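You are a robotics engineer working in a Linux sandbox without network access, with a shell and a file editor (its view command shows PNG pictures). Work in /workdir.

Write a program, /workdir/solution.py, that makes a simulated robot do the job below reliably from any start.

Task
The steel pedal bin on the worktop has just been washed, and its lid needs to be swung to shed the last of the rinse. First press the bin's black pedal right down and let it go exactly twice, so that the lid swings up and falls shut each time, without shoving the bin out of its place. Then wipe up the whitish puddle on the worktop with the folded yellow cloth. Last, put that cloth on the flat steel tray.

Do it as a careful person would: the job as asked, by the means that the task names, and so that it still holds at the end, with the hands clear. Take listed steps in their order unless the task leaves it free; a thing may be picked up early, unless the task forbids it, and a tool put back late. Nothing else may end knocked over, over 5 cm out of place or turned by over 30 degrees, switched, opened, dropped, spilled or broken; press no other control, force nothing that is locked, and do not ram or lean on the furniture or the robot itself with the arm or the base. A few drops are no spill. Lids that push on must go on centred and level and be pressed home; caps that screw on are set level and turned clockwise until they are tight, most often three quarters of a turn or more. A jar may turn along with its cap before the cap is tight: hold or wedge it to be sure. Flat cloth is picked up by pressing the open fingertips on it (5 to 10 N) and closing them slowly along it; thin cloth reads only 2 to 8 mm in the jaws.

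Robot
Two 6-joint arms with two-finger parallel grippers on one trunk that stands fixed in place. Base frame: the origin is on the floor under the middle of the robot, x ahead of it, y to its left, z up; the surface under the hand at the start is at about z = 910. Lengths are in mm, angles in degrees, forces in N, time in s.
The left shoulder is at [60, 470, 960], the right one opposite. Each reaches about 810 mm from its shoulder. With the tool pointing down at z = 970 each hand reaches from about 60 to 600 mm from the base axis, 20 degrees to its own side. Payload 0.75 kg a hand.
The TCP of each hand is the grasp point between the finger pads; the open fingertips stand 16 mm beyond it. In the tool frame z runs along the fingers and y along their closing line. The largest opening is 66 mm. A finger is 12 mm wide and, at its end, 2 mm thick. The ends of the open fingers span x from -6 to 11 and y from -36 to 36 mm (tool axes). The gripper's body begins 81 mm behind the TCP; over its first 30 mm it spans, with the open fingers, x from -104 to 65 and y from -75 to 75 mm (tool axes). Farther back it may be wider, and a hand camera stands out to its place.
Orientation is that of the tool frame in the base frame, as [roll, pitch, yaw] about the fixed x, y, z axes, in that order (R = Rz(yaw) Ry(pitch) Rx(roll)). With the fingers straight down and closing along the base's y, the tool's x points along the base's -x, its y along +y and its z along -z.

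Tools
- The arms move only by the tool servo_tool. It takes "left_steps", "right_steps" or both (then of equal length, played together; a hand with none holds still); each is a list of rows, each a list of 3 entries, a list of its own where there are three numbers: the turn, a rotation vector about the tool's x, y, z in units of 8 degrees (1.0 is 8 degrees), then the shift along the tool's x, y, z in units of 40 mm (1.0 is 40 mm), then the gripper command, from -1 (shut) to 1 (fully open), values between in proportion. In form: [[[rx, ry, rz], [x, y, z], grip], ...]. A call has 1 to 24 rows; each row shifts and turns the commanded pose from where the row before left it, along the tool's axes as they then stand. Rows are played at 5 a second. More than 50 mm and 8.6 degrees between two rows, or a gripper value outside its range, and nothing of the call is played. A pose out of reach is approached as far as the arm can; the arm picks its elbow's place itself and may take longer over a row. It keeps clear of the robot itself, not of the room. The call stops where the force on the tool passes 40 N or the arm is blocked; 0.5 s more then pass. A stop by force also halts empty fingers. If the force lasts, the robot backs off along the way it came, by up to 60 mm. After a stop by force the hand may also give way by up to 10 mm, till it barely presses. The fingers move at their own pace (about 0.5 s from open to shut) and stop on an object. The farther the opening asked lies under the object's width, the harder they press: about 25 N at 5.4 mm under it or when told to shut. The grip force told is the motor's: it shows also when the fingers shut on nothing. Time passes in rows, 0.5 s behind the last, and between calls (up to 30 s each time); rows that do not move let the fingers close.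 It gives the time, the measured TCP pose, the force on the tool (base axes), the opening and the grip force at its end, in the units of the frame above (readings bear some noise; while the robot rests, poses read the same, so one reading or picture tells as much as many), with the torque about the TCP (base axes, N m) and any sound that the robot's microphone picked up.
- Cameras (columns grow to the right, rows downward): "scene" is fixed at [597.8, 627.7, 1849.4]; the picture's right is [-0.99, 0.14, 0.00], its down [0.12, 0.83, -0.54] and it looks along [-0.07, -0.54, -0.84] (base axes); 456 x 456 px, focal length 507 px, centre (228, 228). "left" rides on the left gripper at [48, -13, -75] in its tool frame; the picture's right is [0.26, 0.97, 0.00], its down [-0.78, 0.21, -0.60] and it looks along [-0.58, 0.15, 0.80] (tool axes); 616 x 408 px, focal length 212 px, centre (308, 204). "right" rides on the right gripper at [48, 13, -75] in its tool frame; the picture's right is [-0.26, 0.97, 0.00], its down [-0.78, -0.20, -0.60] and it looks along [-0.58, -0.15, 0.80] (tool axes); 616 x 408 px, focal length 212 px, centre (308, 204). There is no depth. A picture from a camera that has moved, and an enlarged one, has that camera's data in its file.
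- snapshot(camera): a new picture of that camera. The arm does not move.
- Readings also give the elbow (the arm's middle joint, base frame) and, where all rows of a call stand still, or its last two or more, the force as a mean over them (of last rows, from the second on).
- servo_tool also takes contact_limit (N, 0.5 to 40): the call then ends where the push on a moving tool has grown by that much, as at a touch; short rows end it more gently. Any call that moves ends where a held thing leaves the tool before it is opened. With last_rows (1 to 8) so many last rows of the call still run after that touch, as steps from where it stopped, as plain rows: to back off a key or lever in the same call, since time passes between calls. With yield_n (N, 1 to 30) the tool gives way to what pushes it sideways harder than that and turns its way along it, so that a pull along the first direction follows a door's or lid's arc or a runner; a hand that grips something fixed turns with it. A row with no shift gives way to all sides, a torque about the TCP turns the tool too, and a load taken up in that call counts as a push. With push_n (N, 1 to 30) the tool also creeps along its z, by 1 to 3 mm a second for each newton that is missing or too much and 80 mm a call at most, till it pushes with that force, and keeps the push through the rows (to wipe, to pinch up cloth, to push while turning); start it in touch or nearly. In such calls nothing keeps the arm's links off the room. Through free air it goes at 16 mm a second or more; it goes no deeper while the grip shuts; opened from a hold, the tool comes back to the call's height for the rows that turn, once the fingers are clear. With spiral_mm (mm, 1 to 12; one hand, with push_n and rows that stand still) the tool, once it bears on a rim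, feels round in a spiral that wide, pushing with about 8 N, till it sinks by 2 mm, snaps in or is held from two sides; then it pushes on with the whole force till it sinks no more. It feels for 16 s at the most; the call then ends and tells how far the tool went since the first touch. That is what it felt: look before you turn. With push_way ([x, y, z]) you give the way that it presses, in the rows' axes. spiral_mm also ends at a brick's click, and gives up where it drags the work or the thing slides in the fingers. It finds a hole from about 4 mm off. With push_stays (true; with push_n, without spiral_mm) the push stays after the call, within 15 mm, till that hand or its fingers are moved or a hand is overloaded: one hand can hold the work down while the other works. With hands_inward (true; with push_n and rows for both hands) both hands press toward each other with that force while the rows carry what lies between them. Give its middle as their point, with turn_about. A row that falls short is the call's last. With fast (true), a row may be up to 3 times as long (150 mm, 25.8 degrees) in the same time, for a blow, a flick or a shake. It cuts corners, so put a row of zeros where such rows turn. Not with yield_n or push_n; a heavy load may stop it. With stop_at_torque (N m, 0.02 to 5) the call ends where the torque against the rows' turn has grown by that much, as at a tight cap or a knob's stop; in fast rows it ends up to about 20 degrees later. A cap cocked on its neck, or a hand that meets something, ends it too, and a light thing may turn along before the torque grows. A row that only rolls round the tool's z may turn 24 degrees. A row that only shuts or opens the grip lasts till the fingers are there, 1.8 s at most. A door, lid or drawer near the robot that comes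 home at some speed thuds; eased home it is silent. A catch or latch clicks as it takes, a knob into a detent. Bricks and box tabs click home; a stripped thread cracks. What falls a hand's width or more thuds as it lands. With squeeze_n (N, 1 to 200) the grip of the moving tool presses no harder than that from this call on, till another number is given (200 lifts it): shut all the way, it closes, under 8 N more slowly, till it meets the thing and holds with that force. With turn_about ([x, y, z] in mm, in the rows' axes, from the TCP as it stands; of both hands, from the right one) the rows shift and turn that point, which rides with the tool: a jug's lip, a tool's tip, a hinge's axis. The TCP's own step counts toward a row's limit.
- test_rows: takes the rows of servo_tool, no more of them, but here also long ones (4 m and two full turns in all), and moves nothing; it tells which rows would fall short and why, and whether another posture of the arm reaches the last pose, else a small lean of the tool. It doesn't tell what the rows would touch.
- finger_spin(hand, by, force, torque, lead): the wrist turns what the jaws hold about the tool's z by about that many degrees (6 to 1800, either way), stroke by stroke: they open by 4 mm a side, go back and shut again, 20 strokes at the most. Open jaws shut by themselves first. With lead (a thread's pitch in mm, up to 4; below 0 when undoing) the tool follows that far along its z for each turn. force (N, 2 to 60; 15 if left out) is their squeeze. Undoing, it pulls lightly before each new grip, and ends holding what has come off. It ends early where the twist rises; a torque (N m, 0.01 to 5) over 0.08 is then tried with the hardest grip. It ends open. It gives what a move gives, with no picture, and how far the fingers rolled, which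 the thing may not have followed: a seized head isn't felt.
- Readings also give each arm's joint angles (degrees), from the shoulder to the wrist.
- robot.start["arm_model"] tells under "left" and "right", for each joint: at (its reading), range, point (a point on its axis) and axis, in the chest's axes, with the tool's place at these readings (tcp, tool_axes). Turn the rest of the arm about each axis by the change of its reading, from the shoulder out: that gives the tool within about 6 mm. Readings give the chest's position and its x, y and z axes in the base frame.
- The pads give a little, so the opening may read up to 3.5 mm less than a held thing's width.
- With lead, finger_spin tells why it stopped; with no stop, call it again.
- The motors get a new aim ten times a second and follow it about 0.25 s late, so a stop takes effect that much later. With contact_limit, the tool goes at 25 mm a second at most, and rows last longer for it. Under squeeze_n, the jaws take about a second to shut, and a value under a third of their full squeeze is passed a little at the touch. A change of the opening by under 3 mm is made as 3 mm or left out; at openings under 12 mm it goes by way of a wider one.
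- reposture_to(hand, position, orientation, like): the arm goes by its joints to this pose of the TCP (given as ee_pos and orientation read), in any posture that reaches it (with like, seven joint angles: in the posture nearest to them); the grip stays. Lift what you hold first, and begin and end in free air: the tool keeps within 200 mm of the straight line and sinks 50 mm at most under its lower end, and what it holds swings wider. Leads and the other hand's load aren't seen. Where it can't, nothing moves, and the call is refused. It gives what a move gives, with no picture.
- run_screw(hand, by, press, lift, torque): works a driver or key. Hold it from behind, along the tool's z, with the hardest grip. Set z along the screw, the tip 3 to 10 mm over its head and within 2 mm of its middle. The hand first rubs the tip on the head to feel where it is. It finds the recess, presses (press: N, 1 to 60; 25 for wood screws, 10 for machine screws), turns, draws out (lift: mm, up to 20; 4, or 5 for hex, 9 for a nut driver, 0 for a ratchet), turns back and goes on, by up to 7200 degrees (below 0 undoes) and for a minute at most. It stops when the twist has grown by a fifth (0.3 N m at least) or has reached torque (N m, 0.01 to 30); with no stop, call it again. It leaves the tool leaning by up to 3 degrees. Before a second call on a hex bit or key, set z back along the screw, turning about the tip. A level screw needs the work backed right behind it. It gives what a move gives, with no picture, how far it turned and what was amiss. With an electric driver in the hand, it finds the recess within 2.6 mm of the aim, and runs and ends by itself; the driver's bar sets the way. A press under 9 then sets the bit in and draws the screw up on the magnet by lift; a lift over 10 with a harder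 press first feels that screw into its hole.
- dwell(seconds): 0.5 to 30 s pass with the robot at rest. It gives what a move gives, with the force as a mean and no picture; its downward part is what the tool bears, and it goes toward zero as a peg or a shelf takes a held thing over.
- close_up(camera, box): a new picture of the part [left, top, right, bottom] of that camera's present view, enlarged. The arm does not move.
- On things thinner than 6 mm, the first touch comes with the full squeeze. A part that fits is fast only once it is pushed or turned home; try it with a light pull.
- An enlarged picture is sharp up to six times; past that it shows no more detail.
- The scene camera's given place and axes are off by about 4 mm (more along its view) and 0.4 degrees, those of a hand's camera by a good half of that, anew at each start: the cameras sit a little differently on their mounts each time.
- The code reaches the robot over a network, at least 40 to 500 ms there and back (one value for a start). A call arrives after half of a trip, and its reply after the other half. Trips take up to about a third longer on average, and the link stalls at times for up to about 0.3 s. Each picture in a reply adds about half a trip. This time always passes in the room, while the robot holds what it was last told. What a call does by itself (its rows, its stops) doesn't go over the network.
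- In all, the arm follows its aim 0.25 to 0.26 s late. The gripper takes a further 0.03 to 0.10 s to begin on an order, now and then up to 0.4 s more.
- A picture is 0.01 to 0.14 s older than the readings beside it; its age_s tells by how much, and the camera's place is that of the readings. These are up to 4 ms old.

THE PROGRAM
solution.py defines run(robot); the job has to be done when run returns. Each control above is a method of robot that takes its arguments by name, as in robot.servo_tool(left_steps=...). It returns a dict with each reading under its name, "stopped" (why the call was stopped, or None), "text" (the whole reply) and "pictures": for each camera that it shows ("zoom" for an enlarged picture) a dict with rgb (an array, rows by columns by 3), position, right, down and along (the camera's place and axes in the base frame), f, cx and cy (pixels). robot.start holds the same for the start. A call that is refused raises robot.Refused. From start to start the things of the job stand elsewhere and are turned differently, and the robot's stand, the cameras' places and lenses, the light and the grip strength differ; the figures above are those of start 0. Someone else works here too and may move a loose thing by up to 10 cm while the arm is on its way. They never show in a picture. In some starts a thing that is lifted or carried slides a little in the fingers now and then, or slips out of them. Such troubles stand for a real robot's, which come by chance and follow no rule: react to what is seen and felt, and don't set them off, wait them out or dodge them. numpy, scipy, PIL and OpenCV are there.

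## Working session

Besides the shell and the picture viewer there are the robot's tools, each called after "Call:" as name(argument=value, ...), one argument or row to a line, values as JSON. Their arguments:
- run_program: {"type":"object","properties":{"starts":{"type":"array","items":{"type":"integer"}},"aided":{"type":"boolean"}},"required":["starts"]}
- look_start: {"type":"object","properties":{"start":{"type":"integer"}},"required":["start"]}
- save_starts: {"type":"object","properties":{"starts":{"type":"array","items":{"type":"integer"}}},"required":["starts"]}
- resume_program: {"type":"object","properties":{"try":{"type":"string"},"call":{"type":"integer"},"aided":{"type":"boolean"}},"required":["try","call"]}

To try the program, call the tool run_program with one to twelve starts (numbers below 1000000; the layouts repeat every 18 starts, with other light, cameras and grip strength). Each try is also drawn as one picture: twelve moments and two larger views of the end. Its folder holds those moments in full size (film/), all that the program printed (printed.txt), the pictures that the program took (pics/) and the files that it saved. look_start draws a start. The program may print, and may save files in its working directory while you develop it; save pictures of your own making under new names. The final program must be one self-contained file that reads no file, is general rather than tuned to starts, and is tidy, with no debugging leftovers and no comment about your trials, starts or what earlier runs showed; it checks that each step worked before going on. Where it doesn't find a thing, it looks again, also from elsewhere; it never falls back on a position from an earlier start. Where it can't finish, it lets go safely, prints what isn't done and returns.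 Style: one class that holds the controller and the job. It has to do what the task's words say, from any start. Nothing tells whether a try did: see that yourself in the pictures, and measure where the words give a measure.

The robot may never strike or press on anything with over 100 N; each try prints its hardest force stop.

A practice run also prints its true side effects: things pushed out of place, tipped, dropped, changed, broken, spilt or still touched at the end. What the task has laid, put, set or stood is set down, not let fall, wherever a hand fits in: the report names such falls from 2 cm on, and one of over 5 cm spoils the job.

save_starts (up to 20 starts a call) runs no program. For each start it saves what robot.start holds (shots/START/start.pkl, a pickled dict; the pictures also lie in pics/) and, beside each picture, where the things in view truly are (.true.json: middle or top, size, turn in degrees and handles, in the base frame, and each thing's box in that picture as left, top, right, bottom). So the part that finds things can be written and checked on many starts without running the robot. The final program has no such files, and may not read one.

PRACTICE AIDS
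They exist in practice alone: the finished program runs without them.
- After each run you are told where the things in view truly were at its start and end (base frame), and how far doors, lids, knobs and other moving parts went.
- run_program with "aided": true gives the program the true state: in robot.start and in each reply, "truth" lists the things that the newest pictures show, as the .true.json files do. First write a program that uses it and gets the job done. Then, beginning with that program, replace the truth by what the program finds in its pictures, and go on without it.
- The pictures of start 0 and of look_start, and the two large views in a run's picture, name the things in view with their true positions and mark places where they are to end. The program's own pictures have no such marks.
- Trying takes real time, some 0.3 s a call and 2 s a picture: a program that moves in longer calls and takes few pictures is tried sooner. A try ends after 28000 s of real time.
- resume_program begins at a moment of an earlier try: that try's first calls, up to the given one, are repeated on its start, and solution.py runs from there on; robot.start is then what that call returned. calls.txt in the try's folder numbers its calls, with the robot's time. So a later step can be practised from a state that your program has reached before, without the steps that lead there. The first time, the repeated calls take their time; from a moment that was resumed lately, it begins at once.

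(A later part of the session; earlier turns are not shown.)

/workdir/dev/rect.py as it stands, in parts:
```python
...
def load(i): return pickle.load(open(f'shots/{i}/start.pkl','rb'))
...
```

Call:
run_program(
  starts=[49,25,47,41,19,42],
  aided=true,
)

```text
start 49: the program ran to its end; ended at 159 s after 103 calls; force stops 0; side effects: none; picture: runs/018_start49/film.png
truly, at the start (base frame, mm): pedal middle [550.0, -100.0, 949.0], turned to -0.0 degrees (shut 0.0, open 6.0); folded cleaning cloth middle [376.0, 260.0, 920.0], turned -41.0 degrees; steel serving tray middle [777.0, 293.0, 919.0], turned 21.0 degrees; microwave door middle [527.0, -864.0, 1064.0], turned to 0.0 degrees (shut 0.0, open 100.0); cutlery drawer middle [553.0, -726.0, 757.0], slid to 0.0 (shut 0.0, open 360.0); towel drawer middle [453.0, 450.0, 757.0], slid to 0.0 (shut 0.0, open 360.0)
truly, at the end (base frame, mm): pedal middle [550.0, -100.0, 949.0], turned to -0.0 degrees (shut 0.0, open 6.0); folded cleaning cloth middle [780.0, 289.0, 924.0], turned -81.0 degrees; steel serving tray middle [777.0, 293.0, 919.0], turned 21.0 degrees; rubbing alcohol bottle cap middle [760.0, 560.0, 1103.0], turned -95.0 degrees; rubbing alcohol bottle middle [760.0, 560.0, 1009.0], turned -95.0 degrees; pedal bin lid middle [699.0, -100.0, 1273.0], turned to -0.0 degrees (shut 0.0, open 94.0); pedal bin middle [700.0, -100.0, 1082.0], turned -90.0 degrees; towel drawer middle [453.0, 450.0, 757.0], slid to 0.0 (shut 0.0, open 360.0)
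truly, parts that move: pedal turns from 0 (shut) to 6 (open) degrees: -0 at the start, -0 to 6.5 on the way, -0 at the end; microwave door turns from 0 (shut) to 100 (open) degrees: 0 at the start, 0 to 0 on the way, 0 at the end; cutlery drawer slides from 0 (shut) to 360 (open) mm: 0 at the start, 0 to 0 on the way, 0 at the end; towel drawer slides from 0 (shut) to 360 (open) mm: 0 at the start, 0 to 0 on the way, 0 at the end; pedal bin lid turns from 0 (shut) to 94 (open) degrees: -0 at the start, -0 to 38.3 on the way, -0 at the end; gadget drawer slides from 0 (shut) to 360 (open) mm: 0 at the start, 0 to 0 on the way, 0 at the end
967/6 954/7 954/15 950/18 941/16 926/16c 925/24 [ 543. -103.  971.] True
964/2 957/3 955/6 954/12 952/14 943/20 926/17c 926/24 [546. -99. 987.] True
press1    t62 tip[378. 257. 932.] F[ 0.  2. 13.] w0 ([378.0, 258.0, 920.0], -41.0, [909.0, 931.0]) 
wiped     t82 tip[421. 131. 932.] F[ 11. -13.  15.] w0 ([424.0, 135.0, 920.0], -47.0, [909.0, 932.0]) 
press2    t103 tip[354. 205. 931.] F[ 3. -3. 14.] w0 ([353.0, 205.0, 920.0], -46.0, [909.0, 932.0]) 
twist-44  t108 tip[292. 100. 931.] F[-3. 13. 11.] w0 ([291.0, 103.0, 920.0], -81.0, [909.0, 932.0]) 
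shut      t126 tip[235.  96. 926.] F[ 1. -8. -1.] w20 ([296.0, 103.0, 928.0], -82.0, [908.0, 948.0]) 
pushed    t149 tip[729. 284. 953.] F[-15.   6.   1.] w20 ([780.0, 289.0, 942.0], -80.0, [908.0, 977.0]) 
left      t154 tip[ 677.  275. 1092.] F[-16.   7. -10.] w36 ([780.0, 289.0, 924.0], -81.0, [913.0, 935.0])

start 25: the program ran to its end; ended at 140 s after 105 calls; force stops 0; side effects: none; picture: runs/018_start25/film.png
truly, at the start (base frame, mm): pedal middle [550.0, -150.0, 949.0], turned to -0.0 degrees (shut 0.0, open 6.0); folded cleaning cloth middle [394.0, 301.0, 920.0], turned -86.0 degrees; steel serving tray middle [711.0, 205.0, 919.0], turned -5.0 degrees; microwave door middle [527.0, -914.0, 1064.0], turned to 0.0 degrees (shut 0.0, open 100.0); cutlery drawer middle [553.0, -776.0, 757.0], slid to 0.0 (shut 0.0, open 360.0); towel drawer middle [453.0, 400.0, 757.0], slid to 0.0 (shut 0.0, open 360.0)
truly, at the end (base frame, mm): pedal middle [550.0, -150.0, 949.0], turned to -0.0 degrees (shut 0.0, open 6.0); folded cleaning cloth middle [711.0, 199.0, 924.0], turned -98.0 degrees; steel serving tray middle [711.0, 205.0, 919.0], turned -5.0 degrees; rubbing alcohol bottle cap middle [814.0, 460.0, 1103.0], turned -95.0 degrees; pedal bin lid middle [699.0, -150.0, 1273.0], turned to -0.0 degrees (shut 0.0, open 94.0); rubbing alcohol bottle middle [814.0, 460.0, 1009.0], turned -95.0 degrees; pedal bin middle [700.0, -150.0, 1082.0], turned -90.0 degrees
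truly, parts that move: pedal turns from 0 (shut) to 6 (open) degrees: -0 at the start, -0 to 6.5 on the way, -0 at the end; microwave door turns from 0 (shut) to 100 (open) degrees: 0 at the start, 0 to 0 on the way, 0 at the end; cutlery drawer slides from 0 (shut) to 360 (open) mm: 0 at the start, 0 to 0 on the way, 0 at the end; towel drawer slides from 0 (shut) to 360 (open) mm: 0 at the start, 0 to 0 on the way, 0 at the end; pedal bin lid turns from 0 (shut) to 94 (open) degrees: -0 at the start, -0 to 39.6 on the way, -0 at the end; gadget drawer slides from 0 (shut) to 360 (open) mm: 0 at the start, 0 to 0 on the way, 0 at the end
964/4 958/6 958/15 955/18 944/21 930/18c 929/24 [ 543. -151.  977.] True
972/2 966/5 958/6 958/17 954/22 939/16c 929/21 929/25 [ 545. -151.  987.] True
press2    t57 tip[397. 299. 928.] F[-0.  3. 14.] w0 ([397.0, 299.0, 920.0], -86.0, [909.0, 931.0]) 
wiped     t76 tip[422.  83. 930.] F[ 10. -14.  12.] w0 ([423.0, 88.0, 920.0], -90.0, [909.0, 932.0]) 
press2    t95 tip[351. 208. 929.] F[ 1. -1. 16.] w0 ([350.0, 207.0, 920.0], -86.0, [909.0, 932.0]) 
twist-4   t98 tip[292.  98. 929.] F[-3. 11. 10.] w0 ([293.0, 99.0, 920.0], -89.0, [909.0, 932.0]) 
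shut      t112 tip[236.  99. 929.] F[ 1. -2. -2.] w23 ([294.0, 98.0, 926.0], -89.0, [909.0, 944.0]) 
pushed    t132 tip[661. 209. 953.] F[-15.   8.   1.] w21 ([711.0, 198.0, 943.0], -97.0, [908.0, 978.0]) 
left      t137 tip[ 610.  216. 1075.] F[ 3. -2. -8.] w36 ([711.0, 199.0, 924.0], -98.0, [913.0, 935.0])

start 47: the program ran to its end; ended at 141 s after 103 calls; force stops 0; side effects: none; picture: runs/018_start47/film.png
truly, at the start (base frame, mm): pedal middle [550.0, -150.0, 949.0], turned to -0.0 degrees (shut 0.0, open 6.0); folded cleaning cloth middle [473.0, 288.0, 920.0], turned 123.0 degrees; steel serving tray middle [836.0, 288.0, 919.0], turned 88.0 degrees; microwave door middle [527.0, -914.0, 1064.0], turned to 0.0 degrees (shut 0.0, open 100.0); cutlery drawer middle [553.0, -776.0, 757.0], slid to 0.0 (shut 0.0, open 360.0)
truly, at the end (base frame, mm): pedal middle [550.0, -150.0, 949.0], turned to -0.0 degrees (shut 0.0, open 6.0); folded cleaning cloth middle [822.0, 292.0, 924.0], turned 89.0 degrees; steel serving tray middle [836.0, 288.0, 919.0], turned 88.0 degrees; pedal bin lid middle [699.0, -150.0, 1273.0], turned to -0.0 degrees (shut 0.0, open 94.0); rubbing alcohol bottle cap middle [933.0, 460.0, 1103.0], turned -95.0 degrees; pedal bin middle [700.0, -150.0, 1082.0], turned -90.0 degrees; rubbing alcohol bottle middle [933.0, 460.0, 1009.0], turned -95.0 degrees
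truly, parts that move: pedal turns from 0 (shut) to 6 (open) degrees: -0 at the start, -0 to 6.5 on the way, -0 at the end; microwave door turns from 0 (shut) to 100 (open) degrees: 0 at the start, 0 to 0 on the way, 0 at the end; cutlery drawer slides from 0 (shut) to 360 (open) mm: 0 at the start, 0 to 0 on the way, 0 at the end; pedal bin lid turns from 0 (shut) to 94 (open) degrees: -0 at the start, -0 to 48.1 on the way, -0 at the end
965/6 961/15 959/19 952/22 934/17c 933/24 [ 545. -153.  970.] True
967/2 963/1 962/8 960/13 951/21 933/20c 933/26 [ 546. -147.  988.] True
press2    t54 tip[476. 285. 931.] F[ 3. -0. 12.] w0 ([475.0, 286.0, 920.0], 124.0, [909.0, 931.0]) 
wiped     t73 tip[423.  84. 929.] F[ 12. -14.  14.] w0 ([423.0, 83.0, 920.0], 123.0, [909.0, 932.0]) 
press2    t93 tip[352. 204. 929.] F[ 3. -4. 16.] w0 ([351.0, 203.0, 920.0], 120.0, [909.0, 931.0]) 
twist-30  t96 tip[292.  98. 930.] F[-5. 16. 12.] w0 ([292.0, 97.0, 920.0], 97.0, [909.0, 931.0]) 
shut      t111 tip[234.  92. 926.] F[ -0. -10.  -1.] w22 ([295.0, 98.0, 925.0], 97.0, [909.0, 941.0]) 
pushed    t133 tip[759. 290. 951.] F[-30.   8.  -3.] w22 ([823.0, 292.0, 940.0], 89.0, [906.0, 973.0]) 
left      t138 tip[ 706.  295. 1087.] F[-12.   4.  -9.] w37 ([822.0, 292.0, 924.0], 89.0, [913.0, 935.0])

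start 41: the program ran to its end; ended at 139 s after 103 calls; force stops 0; side effects: none; picture: runs/018_start41/film.png
truly, at the start (base frame, mm): pedal middle [550.0, -200.0, 949.0], turned to -0.0 degrees (shut 0.0, open 6.0); folded cleaning cloth middle [403.0, 357.0, 920.0], turned 145.0 degrees; steel serving tray middle [769.0, 223.0, 919.0], turned -84.0 degrees; microwave door middle [528.0, -963.0, 1064.0], turned to 0.0 degrees (shut 0.0, open 100.0); cutlery drawer middle [553.0, -826.0, 757.0], slid to 0.0 (shut 0.0, open 360.0)
truly, at the end (base frame, mm): pedal middle [550.0, -200.0, 949.0], turned to -0.0 degrees (shut 0.0, open 6.0); folded cleaning cloth middle [773.0, 224.0, 924.0], turned 97.0 degrees; steel serving tray middle [762.0, 224.0, 919.0], turned -84.0 degrees; rubbing alcohol bottle cap middle [760.0, 471.0, 1103.0], turned -95.0 degrees; rubbing alcohol bottle middle [760.0, 471.0, 1009.0], turned -95.0 degrees; pedal bin lid middle [699.0, -200.0, 1273.0], turned to -0.0 degrees (shut 0.0, open 94.0); pedal bin middle [700.0, -200.0, 1082.0], turned -90.0 degrees
truly, parts that move: pedal turns from 0 (shut) to 6 (open) degrees: -0 at the start, -0 to 6.5 on the way, -0 at the end; microwave door turns from 0 (shut) to 100 (open) degrees: 0 at the start, 0 to 0 on the way, 0 at the end; cutlery drawer slides from 0 (shut) to 360 (open) mm: 0 at the start, 0 to 0 on the way, 0 at the end; pedal bin lid turns from 0 (shut) to 94 (open) degrees: -0 at the start, -0 to 45.7 on the way, -0 at the end
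965/6 957/13 956/16 950/23 934/19c 929/25 929/28 [ 542. -199.  969.] True
971/3 968/4 958/7 957/18 954/22 939/19c 929/24 929/27 [ 546. -198.  990.] True
press2    t55 tip[406. 355. 931.] F[ 1.  1. 14.] w0 ([405.0, 356.0, 920.0], 145.0, [909.0, 931.0]) 
wiped     t75 tip[426.  34. 933.] F[ 11. -17.  14.] w0 ([428.0, 39.0, 920.0], 130.0, [909.0, 932.0]) 
press1    t92 tip[352. 210. 931.] F[ 5. -5. 17.] w0 ([350.0, 209.0, 920.0], 130.0, [909.0, 932.0]) 
twist-40  t96 tip[292.  99. 932.] F[-4. 13.  2.] w0 ([291.0, 100.0, 920.0], 99.0, [909.0, 931.0]) 
shut      t111 tip[235.  91. 928.] F[ 1.  1. -7.] w21 ([294.0, 102.0, 927.0], 99.0, [908.0, 945.0]) 
pushed    t131 tip[719. 216. 951.] F[-28.  15.  -3.] w21 ([773.0, 223.0, 941.0], 97.0, [908.0, 973.0]) 
left      t136 tip[ 664.  216. 1093.] F[-17.  11. -11.] w36 ([773.0, 224.0, 924.0], 97.0, [913.0, 935.0])

start 19: the program ran to its end; ended at 150 s after 119 calls; force stops 0; side effects: none; picture: runs/018_start19/film.png
truly, at the start (base frame, mm): pedal middle [550.0, -150.0, 949.0], turned to -0.0 degrees (shut 0.0, open 6.0); folded cleaning cloth middle [403.0, 472.0, 920.0], turned 57.0 degrees; steel serving tray middle [725.0, 248.0, 919.0], turned 175.0 degrees; microwave door middle [527.0, -914.0, 1064.0], turned to 0.0 degrees (shut 0.0, open 100.0); cutlery drawer middle [553.0, -776.0, 757.0], slid to 0.0 (shut 0.0, open 360.0)
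truly, at the end (base frame, mm): pedal middle [550.0, -150.0, 949.0], turned to -0.0 degrees (shut 0.0, open 6.0); folded cleaning cloth middle [728.0, 242.0, 924.0], turned -6.0 degrees; steel serving tray middle [725.0, 248.0, 919.0], turned 175.0 degrees; rubbing alcohol bottle cap middle [760.0, 582.0, 1103.0], turned -95.0 degrees; pedal bin lid middle [699.0, -150.0, 1273.0], turned to -0.0 degrees (shut 0.0, open 94.0); rubbing alcohol bottle middle [760.0, 582.0, 1009.0], turned -95.0 degrees; pedal bin middle [700.0, -150.0, 1082.0], turned -90.0 degrees; towel drawer middle [453.0, 400.0, 757.0], slid to 0.0 (shut 0.0, open 360.0)
truly, parts that move: pedal turns from 0 (shut) to 6 (open) degrees: -0 at the start, -0 to 6.5 on the way, -0 at the end; microwave door turns from 0 (shut) to 100 (open) degrees: 0 at the start, 0 to 0 on the way, 0 at the end; cutlery drawer slides from 0 (shut) to 360 (open) mm: 0 at the start, 0 to 0 on the way, 0 at the end; pedal bin lid turns from 0 (shut) to 94 (open) degrees: -0 at the start, -0 to 43 on the way, -0 at the end; gadget drawer slides from 0 (shut) to 360 (open) mm: 0 at the start, 0 to 0 on the way, 0 at the end; towel drawer slides from 0 (shut) to 360 (open) mm: 0 at the start, 0 to 0 on the way, 0 at the end
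965/6 955/9 955/16 951/15 938/18 926/19c 926/27 [ 542. -150.  968.] True
970/1 966/3 956/5 955/14 954/18 944/18 931/17c 926/22 926/29 [ 545. -149.  988.] True
press2    t52 tip[402. 472. 928.] F[ 0.  2. 15.] w0 ([406.0, 471.0, 920.0], 57.0, [909.0, 932.0]) 
wiped     t73 tip[423.  82. 928.] F[ 13. -14.  11.] w0 ([425.0, 84.0, 920.0], 44.0, [909.0, 931.0]) 
press2    t90 tip[352. 205. 930.] F[ 3. -3. 12.] w0 ([351.0, 205.0, 920.0], 43.0, [909.0, 932.0]) 
twist-43  t94 tip[292.  99. 928.] F[-4. 14. 12.] w0 ([294.0, 97.0, 920.0], 13.0, [909.0, 931.0]) 
press2    t110 tip[294.  94. 929.] F[ 2. -4. 14.] w0 ([293.0, 95.0, 920.0], 13.0, [909.0, 932.0]) 
twist-13  t112 tip[290. 164. 929.] F[  7. -13.  12.] w0 ([290.0, 163.0, 920.0], 6.0, [909.0, 932.0]) 
shut      t124 tip[234. 162. 929.] F[ 0. -4. -2.] w25 ([291.0, 168.0, 923.0], 6.0, [907.0, 939.0]) 
pushed    t142 tip[676. 253. 953.] F[-18.   9.  -1.] w21 ([733.0, 242.0, 942.0], -6.0, [903.0, 981.0]) 
left      t147 tip[ 624.  257. 1075.] F[ 2. -1. -8.] w37 ([728.0, 242.0, 924.0], -6.0, [913.0, 935.0])

start 42: the program ran to its end; ended at 136 s after 107 calls; force stops 0; side effects: none; picture: runs/018_start42/film.png
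truly, at the start (base frame, mm): pedal middle [600.0, -300.0, 949.0], turned to -0.0 degrees (shut 0.0, open 6.0); folded cleaning cloth middle [391.0, 216.0, 920.0], turned 24.0 degrees; steel serving tray middle [726.0, 161.0, 919.0], turned -24.0 degrees; microwave door middle [577.0, -1064.0, 1064.0], turned to 0.0 degrees (shut 0.0, open 100.0); towel drawer middle [503.0, 250.0, 757.0], slid to 0.0 (shut 0.0, open 360.0)
truly, at the end (base frame, mm): pedal middle [600.0, -300.0, 949.0], turned to -0.0 degrees (shut 0.0, open 6.0); folded cleaning cloth middle [724.0, 150.0, 924.0], turned -28.0 degrees; steel serving tray middle [726.0, 161.0, 919.0], turned -24.0 degrees; rubbing alcohol bottle cap middle [810.0, 472.0, 1103.0], turned -95.0 degrees; rubbing alcohol bottle middle [810.0, 472.0, 1009.0], turned -95.0 degrees; pedal bin lid middle [749.0, -300.0, 1273.0], turned to -0.0 degrees (shut 0.0, open 94.0)
truly, parts that move: pedal turns from 0 (shut) to 6 (open) degrees: -0 at the start, -0 to 6.5 on the way, -0 at the end; microwave door turns from 0 (shut) to 100 (open) degrees: 0 at the start, 0 to 0 on the way, 0 at the end; towel drawer slides from 0 (shut) to 360 (open) mm: 0 at the start, 0 to 0 on the way, 0 at the end; pedal bin lid turns from 0 (shut) to 94 (open) degrees: -0 at the start, -0 to 44.7 on the way, -0 at the end; gadget drawer slides from 0 (shut) to 360 (open) mm: 0 at the start, 0 to 0 on the way, 0 at the end
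967/7 954/9 954/15 953/17 945/21 930/16c 925/25 925/29 [ 593. -300.  973.] True
968/1 964/4 954/4 954/14 952/18 943/19 928/15c 925/23 925/28 [ 595. -299.  989.] True
press5    t55 tip[390. 215. 941.] F[1. 2. 5.] w0 ([391.0, 216.0, 920.0], 24.0, [909.0, 931.0]) 
wiped     t74 tip[476. -64. 930.] F[ 13. -18.  13.] w0 ([446.0, 23.0, 920.0], 25.0, [909.0, 931.0]) 
press2    t93 tip[389. 232. 931.] F[ 4. -2. 15.] w0 ([388.0, 232.0, 920.0], 22.0, [909.0, 932.0]) 
twist-22  t97 tip[343.  99. 932.] F[-7. 15. 10.] w0 ([342.0, 101.0, 920.0], 1.0, [909.0, 932.0]) 
shut      t109 tip[285. 102. 924.] F[-3.  6.  3.] w24 ([346.0, 100.0, 923.0], 1.0, [907.0, 940.0]) 
pushed    t128 tip[681. 180. 953.] F[-24.  10.  -2.] w22 ([722.0, 149.0, 942.0], -28.0, [904.0, 979.0]) 
left      t133 tip[ 636.  204. 1075.] F[-2.  1. -8.] w36 ([724.0, 150.0, 924.0], -28.0, [913.0, 935.0])
```

```bash
cd /workdir && cat > dev/data.py <<'EOF'
import pickle,glob,sys,json,numpy as np,cv2
np.set_printoptions(suppress=True, linewidth=200, precision=2)
def runs(pat='runs/01[6-8]*'):
    for d in sorted(glob.glob(pat)):
        yield d, pickle.load(open(d+'/views.pkl','rb'))
def shot(i):
    s=pickle.load(open(f'shots/{i}/start.pkl','rb')); T={}
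    for c in ['scene','left','right']:
        for t in json.load(open(f'shots/{i}/pics/000_{c}.true.json'))['things']: T[t['name']]=t
    return s,T
def proj(pic, P):
    d = np.asarray(P,float)-pic['position']; z = d@pic['along']
    return np.stack([pic['cx']+pic['f']*(d@pic['right'])/z, pic['cy']+pic['f']*(d@pic['down'])/z],-1)
EOF
python3 - <<'EOF'
import sys; sys.path.insert(0,'dev')
from data import *
import matplotlib
EOF
python3 - <<'EOF'
import sys; sys.path.insert(0,'/workdir/dev')
from data import *
def stat(v,P,r):
    g=np.stack(np.meshgrid(np.linspace(-r,r,15),np.linspace(-r,r,15),[0]),-1).reshape(-1,3)+P
    uv=proj(v,g).astype(int); h,w=v['rgb'].shape[:2]
    if (uv<0).any() or (uv[:,0]>=w).any() or (uv[:,1]>=h).any(): return np.full(3,np.nan)
    L=np.log(cv2.GaussianBlur(v['rgb'].astype(np.float32),(0,0),1)+6)[uv[:,1],uv[:,0]]
    return np.median(np.stack([L[:,0]-L[:,2],L[:,1]-L[:,0],L.mean(1)],1),0)
rows=[]
for i in range(54):
    s,T=shot(i); v=s['pictures']['scene']; p=np.array(T['pedal']['centre'])
    g=np.nanmedian([stat(v,np.array([x,y,910.]),30) for x,y in [(600,450),(350,-100),(560,60),(300,100),(480,-60)]],0)
    rows.append(np.r_[g,stat(v,np.array(T['folded cleaning cloth']['centre'])+[0,0,10],40)-g,stat(v,np.array(T['steel serving tray']['centre']),50)-g,stat(v,p+[0,0,5],12)-g,stat(v,p+[-100,178,-39],12)-g])
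R=np.array(rows)
print('granite(R-B,G-R,lum) cloth tray pedal puddle')
for q in (0,5,15,50,85,95,100): print(q,np.nanpercentile(R,q,axis=0))
for d,L in runs():
    for tag,V,T in L:
        for v in V:
            p=np.array(T['pedal']['centre'])
            if (tag,v['camera'])==('puddle','left'): g=stat(v,p+[-100,100,-39],25); a=g; b=stat(v,p+[-100,178,-39],12)-g
            if (tag,v['camera'])==('tray','left'): t=np.array(T['steel serving tray']['centre']); c=stat(v,t,50)-stat(v,t*[0,1,0]+[560,60,910],20)
            if (tag,v['camera'])==('pedal','right'): e=stat(v,p+[0,0,5],10)-stat(v,p+[-100,0,-39],25)
    print(d[5:],'gran',a,'pud',b,'tray',c,'ped',e)
EOF
```

```text
granite(R-B,G-R,lum) cloth tray pedal puddle
0 [ 0.24 -0.43  4.06  0.   -0.09  0.1  -0.51  0.03  0.06 -0.51  0.03 -0.63 -0.57  0.07 -1.06]
5 [ 0.44 -0.27  4.21  0.43 -0.    0.18 -0.48  0.12  0.2  -0.49  0.1  -0.56 -0.54  0.15 -0.39]
15 [ 0.53 -0.26  4.3   0.5   0.01  0.24 -0.47  0.13  0.23 -0.47  0.12 -0.51 -0.53  0.17  0.58]
50 [ 0.57 -0.23  4.37  0.73  0.03  0.33 -0.43  0.15  0.34 -0.42  0.14 -0.45 -0.49  0.18  0.64]
85 [ 0.65 -0.19  4.48  0.79  0.05  0.4  -0.39  0.16  0.42 -0.36  0.15 -0.29 -0.44  0.19  0.69]
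95 [ 0.69 -0.14  4.6   0.83  0.06  0.47 -0.37  0.16  0.45 -0.3   0.16 -0.15 -0.38  0.2   0.71]
100 [ 0.97 -0.12  4.69  1.1   0.1   0.54 -0.06  0.17  0.5  -0.05  0.17 -0.04 -0.14  0.21  0.75]
016_start26 gran [ 0.56 -0.23  4.65] pud [-0.45  0.17  0.63] tray [nan nan nan] ped [-0.5   0.16 -0.57]
017_start24 gran [ 0.62 -0.25  4.43] pud [-0.53  0.19  0.73] tray [nan nan nan] ped [-0.42  0.15 -0.63]
018_start19 gran [ 0.54 -0.23  4.54] pud [-0.41  0.16  0.61] tray [nan nan nan] ped [-0.5   0.16 -0.52]
018_start25 gran [ 0.48 -0.21  4.57] pud [-0.39  0.16  0.62] tray [nan nan nan] ped [-0.5   0.17 -0.53]
018_start41 gran [ 0.59 -0.23  4.65] pud [-0.51  0.19  0.51] tray [nan nan nan] ped [-0.52  0.17 -0.54]
018_start42 gran [ 0.76 -0.3   4.46] pud [-0.59  0.22  0.57] tray [nan nan nan] ped [-0.45  0.15 -0.65]
018_start47 gran [ 0.53 -0.21  4.43] pud [-0.46  0.18  0.64] tray [nan nan nan] ped [-0.52  0.17 -0.44]
018_start49 gran [ 0.54 -0.22  4.54] pud [-0.36  0.15  0.64] tray [nan nan nan] ped [-0.49  0.15 -0.49]Traceback (most recent call last):
  File "<stdin>", line 3, in <module>
ModuleNotFoundError: No module named 'matplotlib'
```

```bash
cd /workdir && python3 - <<'EOF'
import sys; sys.path.insert(0,'/workdir/dev')
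from data import *
# finger silhouette in the hand pictures, as rays in the tool frame
acc={}
for d,L in runs():
    for tag,V,T in L:
        for v in V:
            if v['camera']!='scene' and v['width']>60: acc.setdefault((d,v['camera']),[]).append(v)
for k,V in acc.items():
    v=V[0]; tip,R=v['tool']; print(k[0][5:],k[1],len(V),round(v['f']),v['rgb'].shape,(R.T@(v['position']-tip+16*R[:,2])).round(),R.T@v['along'])
ims=[]
for c in ('left','right'):
    V=acc[('runs/018_start19',c)]; m=np.max([v['rgb'] for v in V],0); v=V[0]; tip,R=v['tool']
    m=np.ascontiguousarray(m)
    for s in (1,-1):
        P=np.array([[-8,31,18],[13,31,18],[13,39,18],[26,62,-40],[24,110,-55],[-60,110,-55],[-20,29,-55]],float)*[1,s,1]
        uv=proj(v,tip+(P-[0,0,16])@R.T); cv2.polylines(m,[uv.astype(np.int32)],True,(255,0,0))
    ims.append(m)
cv2.imwrite('t.png',np.hstack(ims)[...,::-1])
EOF
```

```text
016_start26 right 5 212 (408, 616, 3) [ 48.  12. -75.] [-0.58 -0.15  0.8 ]
016_start26 left 9 212 (408, 616, 3) [ 48. -11. -76.] [-0.58  0.15  0.8 ]
017_start24 right 5 212 (408, 616, 3) [ 48.  13. -76.] [-0.58 -0.15  0.8 ]
017_start24 left 9 212 (408, 616, 3) [ 48. -11. -76.] [-0.58  0.15  0.8 ]
018_start19 right 6 212 (408, 616, 3) [ 48.  13. -76.] [-0.58 -0.15  0.8 ]
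018_start19 left 10 212 (408, 616, 3) [ 48. -11. -76.] [-0.58  0.15  0.8 ]
018_start25 right 6 212 (408, 616, 3) [ 47.  13. -75.] [-0.58 -0.15  0.8 ]
018_start25 left 8 212 (408, 616, 3) [ 48. -11. -76.] [-0.58  0.15  0.8 ]
018_start41 right 6 212 (408, 616, 3) [ 48.  12. -75.] [-0.58 -0.15  0.8 ]
018_start41 left 8 212 (408, 616, 3) [ 48. -11. -76.] [-0.58  0.15  0.8 ]
018_start42 right 6 212 (408, 616, 3) [ 48.  13. -75.] [-0.58 -0.15  0.8 ]
018_start42 left 8 212 (408, 616, 3) [ 48. -12. -76.] [-0.58  0.15  0.8 ]
018_start47 right 6 212 (408, 616, 3) [ 47.  13. -75.] [-0.58 -0.15  0.8 ]
018_start47 left 8 212 (408, 616, 3) [ 48. -12. -76.] [-0.58  0.15  0.8 ]
018_start49 right 6 212 (408, 616, 3) [ 47.  12. -76.] [-0.58 -0.15  0.8 ]
018_start49 left 8 212 (408, 616, 3) [ 48. -11. -75.] [-0.58  0.15  0.8 ]
```

View /workdir/t.png

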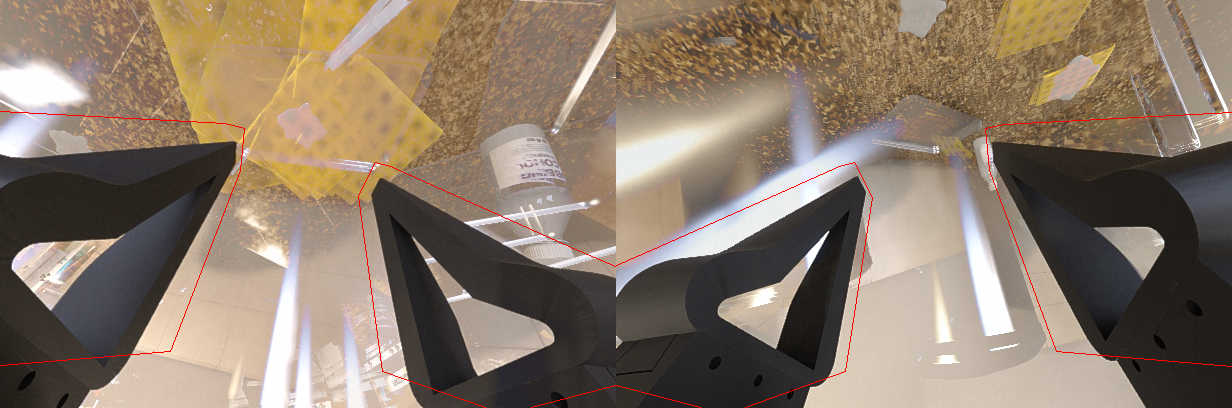

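```bash
cd /workdir && ls && ls dev && cat dev/aided.py
```

```text
dev
l0.png
l1.png
m0.png
m1.png
pics
runs
shots
solution.py
start0
t.png
aided.py
base.py
data.py
e1.py
e2.py
e3.py
e4.py
mont.py
rect.py
show.sh
sv.py
vw.py
import pickle
import numpy as np
from scipy.spatial.transform import Rotation as Rot
np.set_printoptions(suppress=True, linewidth=200)

UP = np.array([0., 0., 1.])
SH = {'left': np.array([60., 470., 960.]), 'right': np.array([60., -470., 960.])}
def unit(a): return np.array([np.cos(np.radians(a)), np.sin(np.radians(a)), 0.])
def bearing(v): return np.degrees(np.arctan2(v[1], v[0]))
def wrap(a, p=360): return (a+p/2) % p-p/2
def at(p, z): return np.array([p[0], p[1], z], float)
def frame(heading, lean, roll=0):
    return Rot.from_euler('ZYZ', [heading, -lean, roll], degrees=True).as_matrix() @ np.diag([-1., 1, -1])

class Job:
    def __init__(s, robot):
        s.robot, s.r, s.jaw, s.log, s.T = robot, robot.start, {'left': 1, 'right': 1}, [], {}
        s.note(robot.start); s.heard = ''
    def note(s, r):
        for t in r.get('truth', []): s.T[t['name']] = t
    def cloth(s):
        t = s.T['folded cleaning cloth']; return at(t['centre'], 930), t['yaw']
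    def say(s, tag, h='left'):
        t = s.T['folded cleaning cloth']
        print(f"{tag:9s} t{s.r['t']:.0f} tip{s.pose(h)[0].round()} F{np.round(s.r[h+'_force'])} w{s.r[h+'_gripper_width']:.0f}", (t['centre'], t['yaw'], t['foot_top_z']) if h == 'left' else '', s.heard)
        s.heard = ''
    def pose(s, h):
        R = Rot.from_euler('xyz', s.r[h+'_orientation'], degrees=True).as_matrix()
        return np.array(s.r[h+'_ee_pos'])+16*R[:, 2], R
    def play(s, h, rows, **kw):
        for i in range(0, len(rows), 24):
            s.r = s.robot.servo_tool(**{h+'_steps': rows[i:i+24]}, **kw); s.note(s.r)
            s.heard += ''.join(w+' ' for w in ('click', 'thud') if w in s.r['text'])
            if s.r['stopped']: print('STOP', s.r['stopped']); break
    def move(s, h, tip, R=None, step=40, turn=8, tol=None, push=None):
        for k in range(3 if tol else 1):
            p0, R0 = s.pose(h); R = R0 if R is None else R
            d = np.array(tip, float)-16*R[:, 2]-(p0-16*R0[:, 2]); rv = Rot.from_matrix(R0.T@R).as_rotvec(degrees=True)
            if push: d[2] = 0
            n = int(max(np.linalg.norm(d)/step, np.linalg.norm(rv)/turn))+1
            rows = [[(rv/n/8).tolist(), ((R0@Rot.from_rotvec(rv*i/n, degrees=True).as_matrix()).T@d/n/40).tolist(), s.jaw[h]] for i in range(n)]
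            s.play(h, rows, **(dict(push_n=push, push_way=(-R0[2]).tolist()) if push else {}))
            if tol and np.linalg.norm((s.pose(h)[0]-tip)[:2 if push else 3]) < tol: break
    def grip(s, h, g, n=2):
        s.jaw[h] = g; s.play(h, [[[0, 0, 0], [0, 0, 0], g]]*n)
    def look(s, tag, *cams):
        V = []
        for c in cams:
            if c == 'scene':
                p = s.robot.start['pictures']['scene']
                d = np.array([[x, y, 910.] for x in (230, 950) for y in (-380, 560)])-p['position']
                uv = np.stack([d@p['right'], d@p['down']], 1)/(d@p['along'])[:, None]*p['f']+[p['cx'], p['cy']]
                r = s.robot.close_up(camera='scene', box=np.clip([*uv.min(0), *uv.max(0)], 0, 456).astype(int).tolist()); pic = r['pictures']['zoom']
            else:
                r = s.robot.snapshot(camera=c); pic = r['pictures'][c]
            s.note(r)
            V.append(dict(pic, camera=c, tool=s.pose(c) if c != 'scene' else None, width=s.r[c+'_gripper_width'] if c != 'scene' else None))
        s.log.append((tag, V, dict(s.T)))
    def aim(s, h, P):
        d = at(P, 960)-SH[h]; D = np.linalg.norm(d); a = bearing(d)
        w = np.clip(D-60, 200, 420 if h == 'left' else 300)
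        R = frame(a, max(0, np.degrees(np.arctan2(D-w+20, 340))-15))
        s.jaw[h] = 1
        s.move(h, at(SH[h]+w*unit(a), 1350)+216*R[:, 2], R)
    def rise(s, h, z):
        s.move(h, at(s.pose(h)[0], z), step=25, tol=20)
    def press(s, P, R):
        s.jaw['left'] = 1
        s.move('left', at(P, 930)-110*R[:, 2], R); s.look('hover', 'left', 'scene')
        s.jaw['left'] = -1
        s.move('left', at(P, 950), R, step=25, tol=8)
        for k in range(6):
            z = s.pose('left')[0][2]
            s.play('left', [[[0, 0, 0], [0, 0, 0], -1]]*5, push_n=8, push_way=(-s.pose('left')[1][2]).tolist())
            if z < 941 and z-s.pose('left')[0][2] < 1: break
        s.say(f'press{k}')
    def run(s):
        ped = np.array(s.T['pedal']['centre']); pud = at(ped+[-100, 178, 0], 910); edge = ped[0]-310
        tr = s.T['steel serving tray']; T = at(tr['centre'], 912)
        s.move('right', [280, -520, 1140], frame(0, 10)); s.aim('right', [560, -190]); s.aim('left', [400, 400]); s.look('pedal', 'right', 'scene', 'left')
        R = frame(0, 45, 90); P = at(ped-[4, 0, 0], 954)
        s.move('right', P-110*R[:, 2], R); s.look('pedal2', 'right', 'scene')
        s.jaw['right'] = -1
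        for k in range(2):
            s.move('right', P+[0, 0, 20], R, step=25, tol=6); zs = []; sunk = 0
            for i in range(14):
                t = s.pose('right')[0]; d = 15 if t[2] > 945 else 8; sunk += d
                s.move('right', at(t+.5*(P-t), t[2]-d), R, step=8); zs.append(f"{s.pose('right')[0][2]:.0f}/{s.r['right_force'][2]:.0f}{s.heard[:1]}"); s.heard = ''
                if t[2] < 942 and t[2]-s.pose('right')[0][2] < 1.5: break
            print(*zs, end=' ')
            s.move('right', s.pose('right')[0]+[0, 0, sunk+15], step=25)
            s.r = s.robot.dwell(seconds=2); s.heard += str('thud' in s.r['text']); print(s.pose('right')[0].round(), s.heard); s.heard = ''
        s.move('right', P-180*R[:, 2], R); s.jaw['right'] = 1; s.aim('right', [640, 200])
        s.aim('left', T); s.look('tray', 'left')
        s.aim('left', pud); s.look('puddle', 'left', 'scene', 'right')
        c, yaw = s.cloth()
        D = np.linalg.norm((pud-SH['left'])[:2]); a = bearing(pud-SH['left'])
        R = frame(a, np.clip(np.degrees(np.arcsin(np.clip((D-540)/216, 0, 1))), 20, 48), -90)
        s.press(c, R)
        way = unit(a+180-20)
        s.move('left', pud+60*way, step=14, push=7)
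        for k in range(4):
            s.move('left', pud-15*way, step=14, push=7); s.move('left', pud+70*way, step=14, push=7)
        s.say('wiped')
        s.move('left', [edge+110, 200, 0], step=14, push=7); 
        s.rise('left', 1020); s.aim('left', pud+[-50, 60, 0]); s.look('wiped', 'left', 'scene', 'right')
        for k in range(3):
            c, yaw = s.cloth(); tw = -wrap(yaw, 90)
            if abs(tw) < 10 and abs(edge-(c[0]-82)-33) < 7: break
            R = frame(-50-tw/2, 10, -90); s.press(c, R); off = s.pose('left')[0]-c
            s.move('left', np.array([edge+82-33, 100 if k != 1 else 170, 0])+off, frame(-50+tw/2, 10, -90), step=12, turn=3, push=7, tol=5); s.say(f'twist{tw:.0f}')
            s.rise('left', 1020); s.aim('left', [edge+40, s.pose('left')[0][1]]); s.look('overhang', 'left', 'scene')
        c, yaw = s.cloth(); a = wrap(yaw, 90); R = frame(a, 65, -90)
        G = at(c-unit(a)*(c[0]-edge+6)/unit(a)[0], 926)
        s.move('left', G-unit(a)*60+[0, 0, 90], R); s.move('left', G-unit(a)*60+[0, 0, 10], R, tol=6); 
        s.move('left', G, R, step=15, tol=3); s.grip('left', -1); s.say('shut')
        s.move('left', G+unit(a)*35+[0, 0, 40], R, step=12)
        s.move('left', G+unit(a)*130+[0, 0, 165], frame(a, 50, -90), step=18)
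        rt = bearing(T-SH['left']); h = rt+np.clip(wrap(tr['yaw']-rt, 90), -25, 25); u = unit(h)
        R0, R1 = frame(h, 70, -90), frame(h, 50, -90)
        A, B = at(T+64*u, 1062), at(T-49*u, 952)
        far = lambda p, R: np.linalg.norm(p-216*R[:, 2]-SH['left']) > 578
        while far(A, R0): A -= 2*u
        while far(B, R1): B -= 2*u
        
        s.move('left', at(A-150*u, 1090), R1, step=25); s.look('carry', 'right', 'scene'); s.move('left', at(A, 1075), R0, step=20, tol=12)
        E = at(A-113*u, 958)
        for f in np.linspace(0, 1, 6):
            s.move('left', A+(E-A)*f, frame(h, 70-20*f, -90), step=12)
        s.move('left', B, R1, step=10, tol=6); s.say('pushed')
        s.grip('left', 0.1); s.move('left', s.pose('left')[0]-70*R1[:, 2], step=12); s.rise('left', 1080); s.say('left')
        s.aim('left', T); s.look('end', 'left', 'scene', 'right')
def run(robot):
    j = Job(robot)
    try: j.run()
    finally: pickle.dump(j.log, open('views.pkl', 'wb'))
```

```bash
cd /workdir && cat dev/data.py dev/vw.py dev/rect.py dev/mont.py && ls runs shots | head -100 && cat shots/0/pics/000_scene.true.json | head -c 3000
```

```text
import pickle,glob,sys,json,numpy as np,cv2
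np.set_printoptions(suppress=True, linewidth=200, precision=2)
def runs(pat='runs/01[6-8]*'):
    for d in sorted(glob.glob(pat)):
        yield d, pickle.load(open(d+'/views.pkl','rb'))
def shot(i):
    s=pickle.load(open(f'shots/{i}/start.pkl','rb')); T={}
    for c in ['scene','left','right']:
        for t in json.load(open(f'shots/{i}/pics/000_{c}.true.json'))['things']: T[t['name']]=t
    return s,T
def proj(pic, P):
    d = np.asarray(P,float)-pic['position']; z = d@pic['along']
    return np.stack([pic['cx']+pic['f']*(d@pic['right'])/z, pic['cy']+pic['f']*(d@pic['down'])/z],-1)
import pickle,sys,cv2,numpy as np
L=pickle.load(open(sys.argv[1]+'/views.pkl','rb')); sc=float(sys.argv[2]); cols=int(sys.argv[3]); want=sys.argv[4:]
ims=[]
for k,(tag,V,T) in enumerate(L):
    for v in V:
        if want and tag not in want and tag+':'+v['camera'] not in want: continue
        im=np.zeros((456,616,3),np.uint8); h,w=v['rgb'].shape[:2]; im[:h,:w]=v['rgb'][:456,:616]
        im=cv2.resize(im,None,fx=sc,fy=sc,interpolation=cv2.INTER_AREA); cv2.putText(im,f'{k} {tag} {v["camera"]}',(2,14),0,.5,(0,255,255),1); ims.append(im)
ims+=[ims[0]*0]*(-len(ims)%cols)
cv2.imwrite('t.png',np.vstack([np.hstack(ims[k:k+cols]) for k in range(0,len(ims),cols)])[...,::-1])
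import pickle,json,numpy as np,cv2,sys
sys.path.insert(0,'dev')
from base import *
def load(i): return pickle.load(open(f'shots/{i}/start.pkl','rb'))
def truth(i):
    T={}
    for c in ['scene','left','right']:
        for t in json.load(open(f'shots/{i}/pics/000_{c}.true.json'))['things']: T[t['name']]=t
    return T
def rect(pic,z=910,x0=150,x1=1050,y0=-500,y1=700,s=3.):
    X,Y=np.meshgrid(np.arange(x1,x0,-s),np.arange(y1,y0,-s),indexing='ij')
    uv=proj(pic,np.stack([X,Y,np.full_like(X,z)],-1)).astype(np.float32)
    return cv2.remap(pic['rgb'],uv[...,0]-.5,uv[...,1]-.5,cv2.INTER_LINEAR)
if __name__=='__main__':
    ims=[]
    for i in range(18):
        s=load(i); im=rect(s['pictures']['scene'])
        for x in range(200,1050,100): cv2.line(im,(0,int((1050-x)/3)),(8,int((1050-x)/3)),(0,255,255))
        for y in range(-400,700,100): cv2.line(im,(int((700-y)/3),292),(int((700-y)/3),300),(0,255,255) if y else (255,0,0))
        cv2.putText(im,str(i),(12,20),0,.7,(0,255,255),2)
        ims.append(im)
    ims+= [ims[0]*0]*2
    cv2.imwrite('t.png',np.vstack([np.hstack(ims[k:k+4]) for k in range(0,20,4)])[...,::-1])
import sys,glob
from PIL import Image, ImageDraw
out=sys.argv[1]; cols=int(sys.argv[2]); sc=float(sys.argv[3]); fs=sys.argv[4:]
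ims=[Image.open(f).convert('RGB') for f in fs]
w=int(max(i.width for i in ims)*sc); h=int(max(i.height for i in ims)*sc)
M=Image.new('RGB',(w*cols,h*((len(ims)+cols-1)//cols)))
for k,(f,i) in enumerate(zip(fs,ims)):
    i=i.resize((int(i.width*sc),int(i.height*sc)),Image.LANCZOS)
    ImageDraw.Draw(i).text((3,3),'/'.join(f.split('/')[-3:]).replace('pics/','').replace('.png',''),fill=(0,255,255))
    M.paste(i,(w*(k%cols),h*(k//cols)))
M.save(out)
runs:
002_start0
003_start0
004_start0
005_start0
006_start0
007_start2
008_start4
009_start8
010_start0
011_start0
012_start13
015_start11
016_start26
017_start24
018_start19
018_start25
018_start41
018_start42
018_start47
018_start49

shots:
0
1
10
11
12
13
14
15
16
17
18
19
2
20
21
22
23
24
25
26
27
28
29
3
30
31
32
33
34
35
36
37
38
39
4
40
41
42
43
44
45
46
47
48
49
5
50
51
52
53
6
7
8
9
{"time_s": 0.0, "things": [{"name": "pedal", "centre": [550.0, -150.0, 949.0], "handles": [[547.0, -150.0, 954.0]], "moves": "turns", "axis": [0.0, -1.0, 0.0], "pivot": [795.0, -150.0, 946.0], "now": -0.0, "shut_open": [0.0, 6.0], "box": [190, 147, 215, 181]}, {"name": "folded cleaning cloth", "centre": [476.0, 197.0, 920.0], "size": [161.0, 168.0, 20.0], "yaw": -95.0, "tilt": 0, "foot_top_z": [909.0, 931.0], "box": [215, 264, 298, 341]}, {"name": "steel serving tray", "centre": [747.0, 191.0, 919.0], "size": [220.0, 320.0, 18.0], "yaw": -169.0, "tilt": 0, "foot_top_z": [910.0, 928.0], "box": [53, 234, 197, 410]}, {"name": "microwave door", "centre": [528.0, -913.0, 1064.0], "moves": "turns", "axis": [0.0, 0.0, -1.0], "pivot": [525.0, -692.0, 910.0], "now": 0.0, "shut_open": [0.0, 100.0], "box": [183, 0, 195, 30]}, {"name": "cutlery drawer", "centre": [553.0, -776.0, 757.0], "handles": [[345.0, -776.0, 772.0]], "moves": "slides", "axis": [-1.0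, 0.0, 0.0], "now": 0.0, "shut_open": [0.0, 360.0]}]}
```

```bash
cd /workdir && python dev/vw.py runs/018_start41 0.62 5
```

```text
(no output)
```

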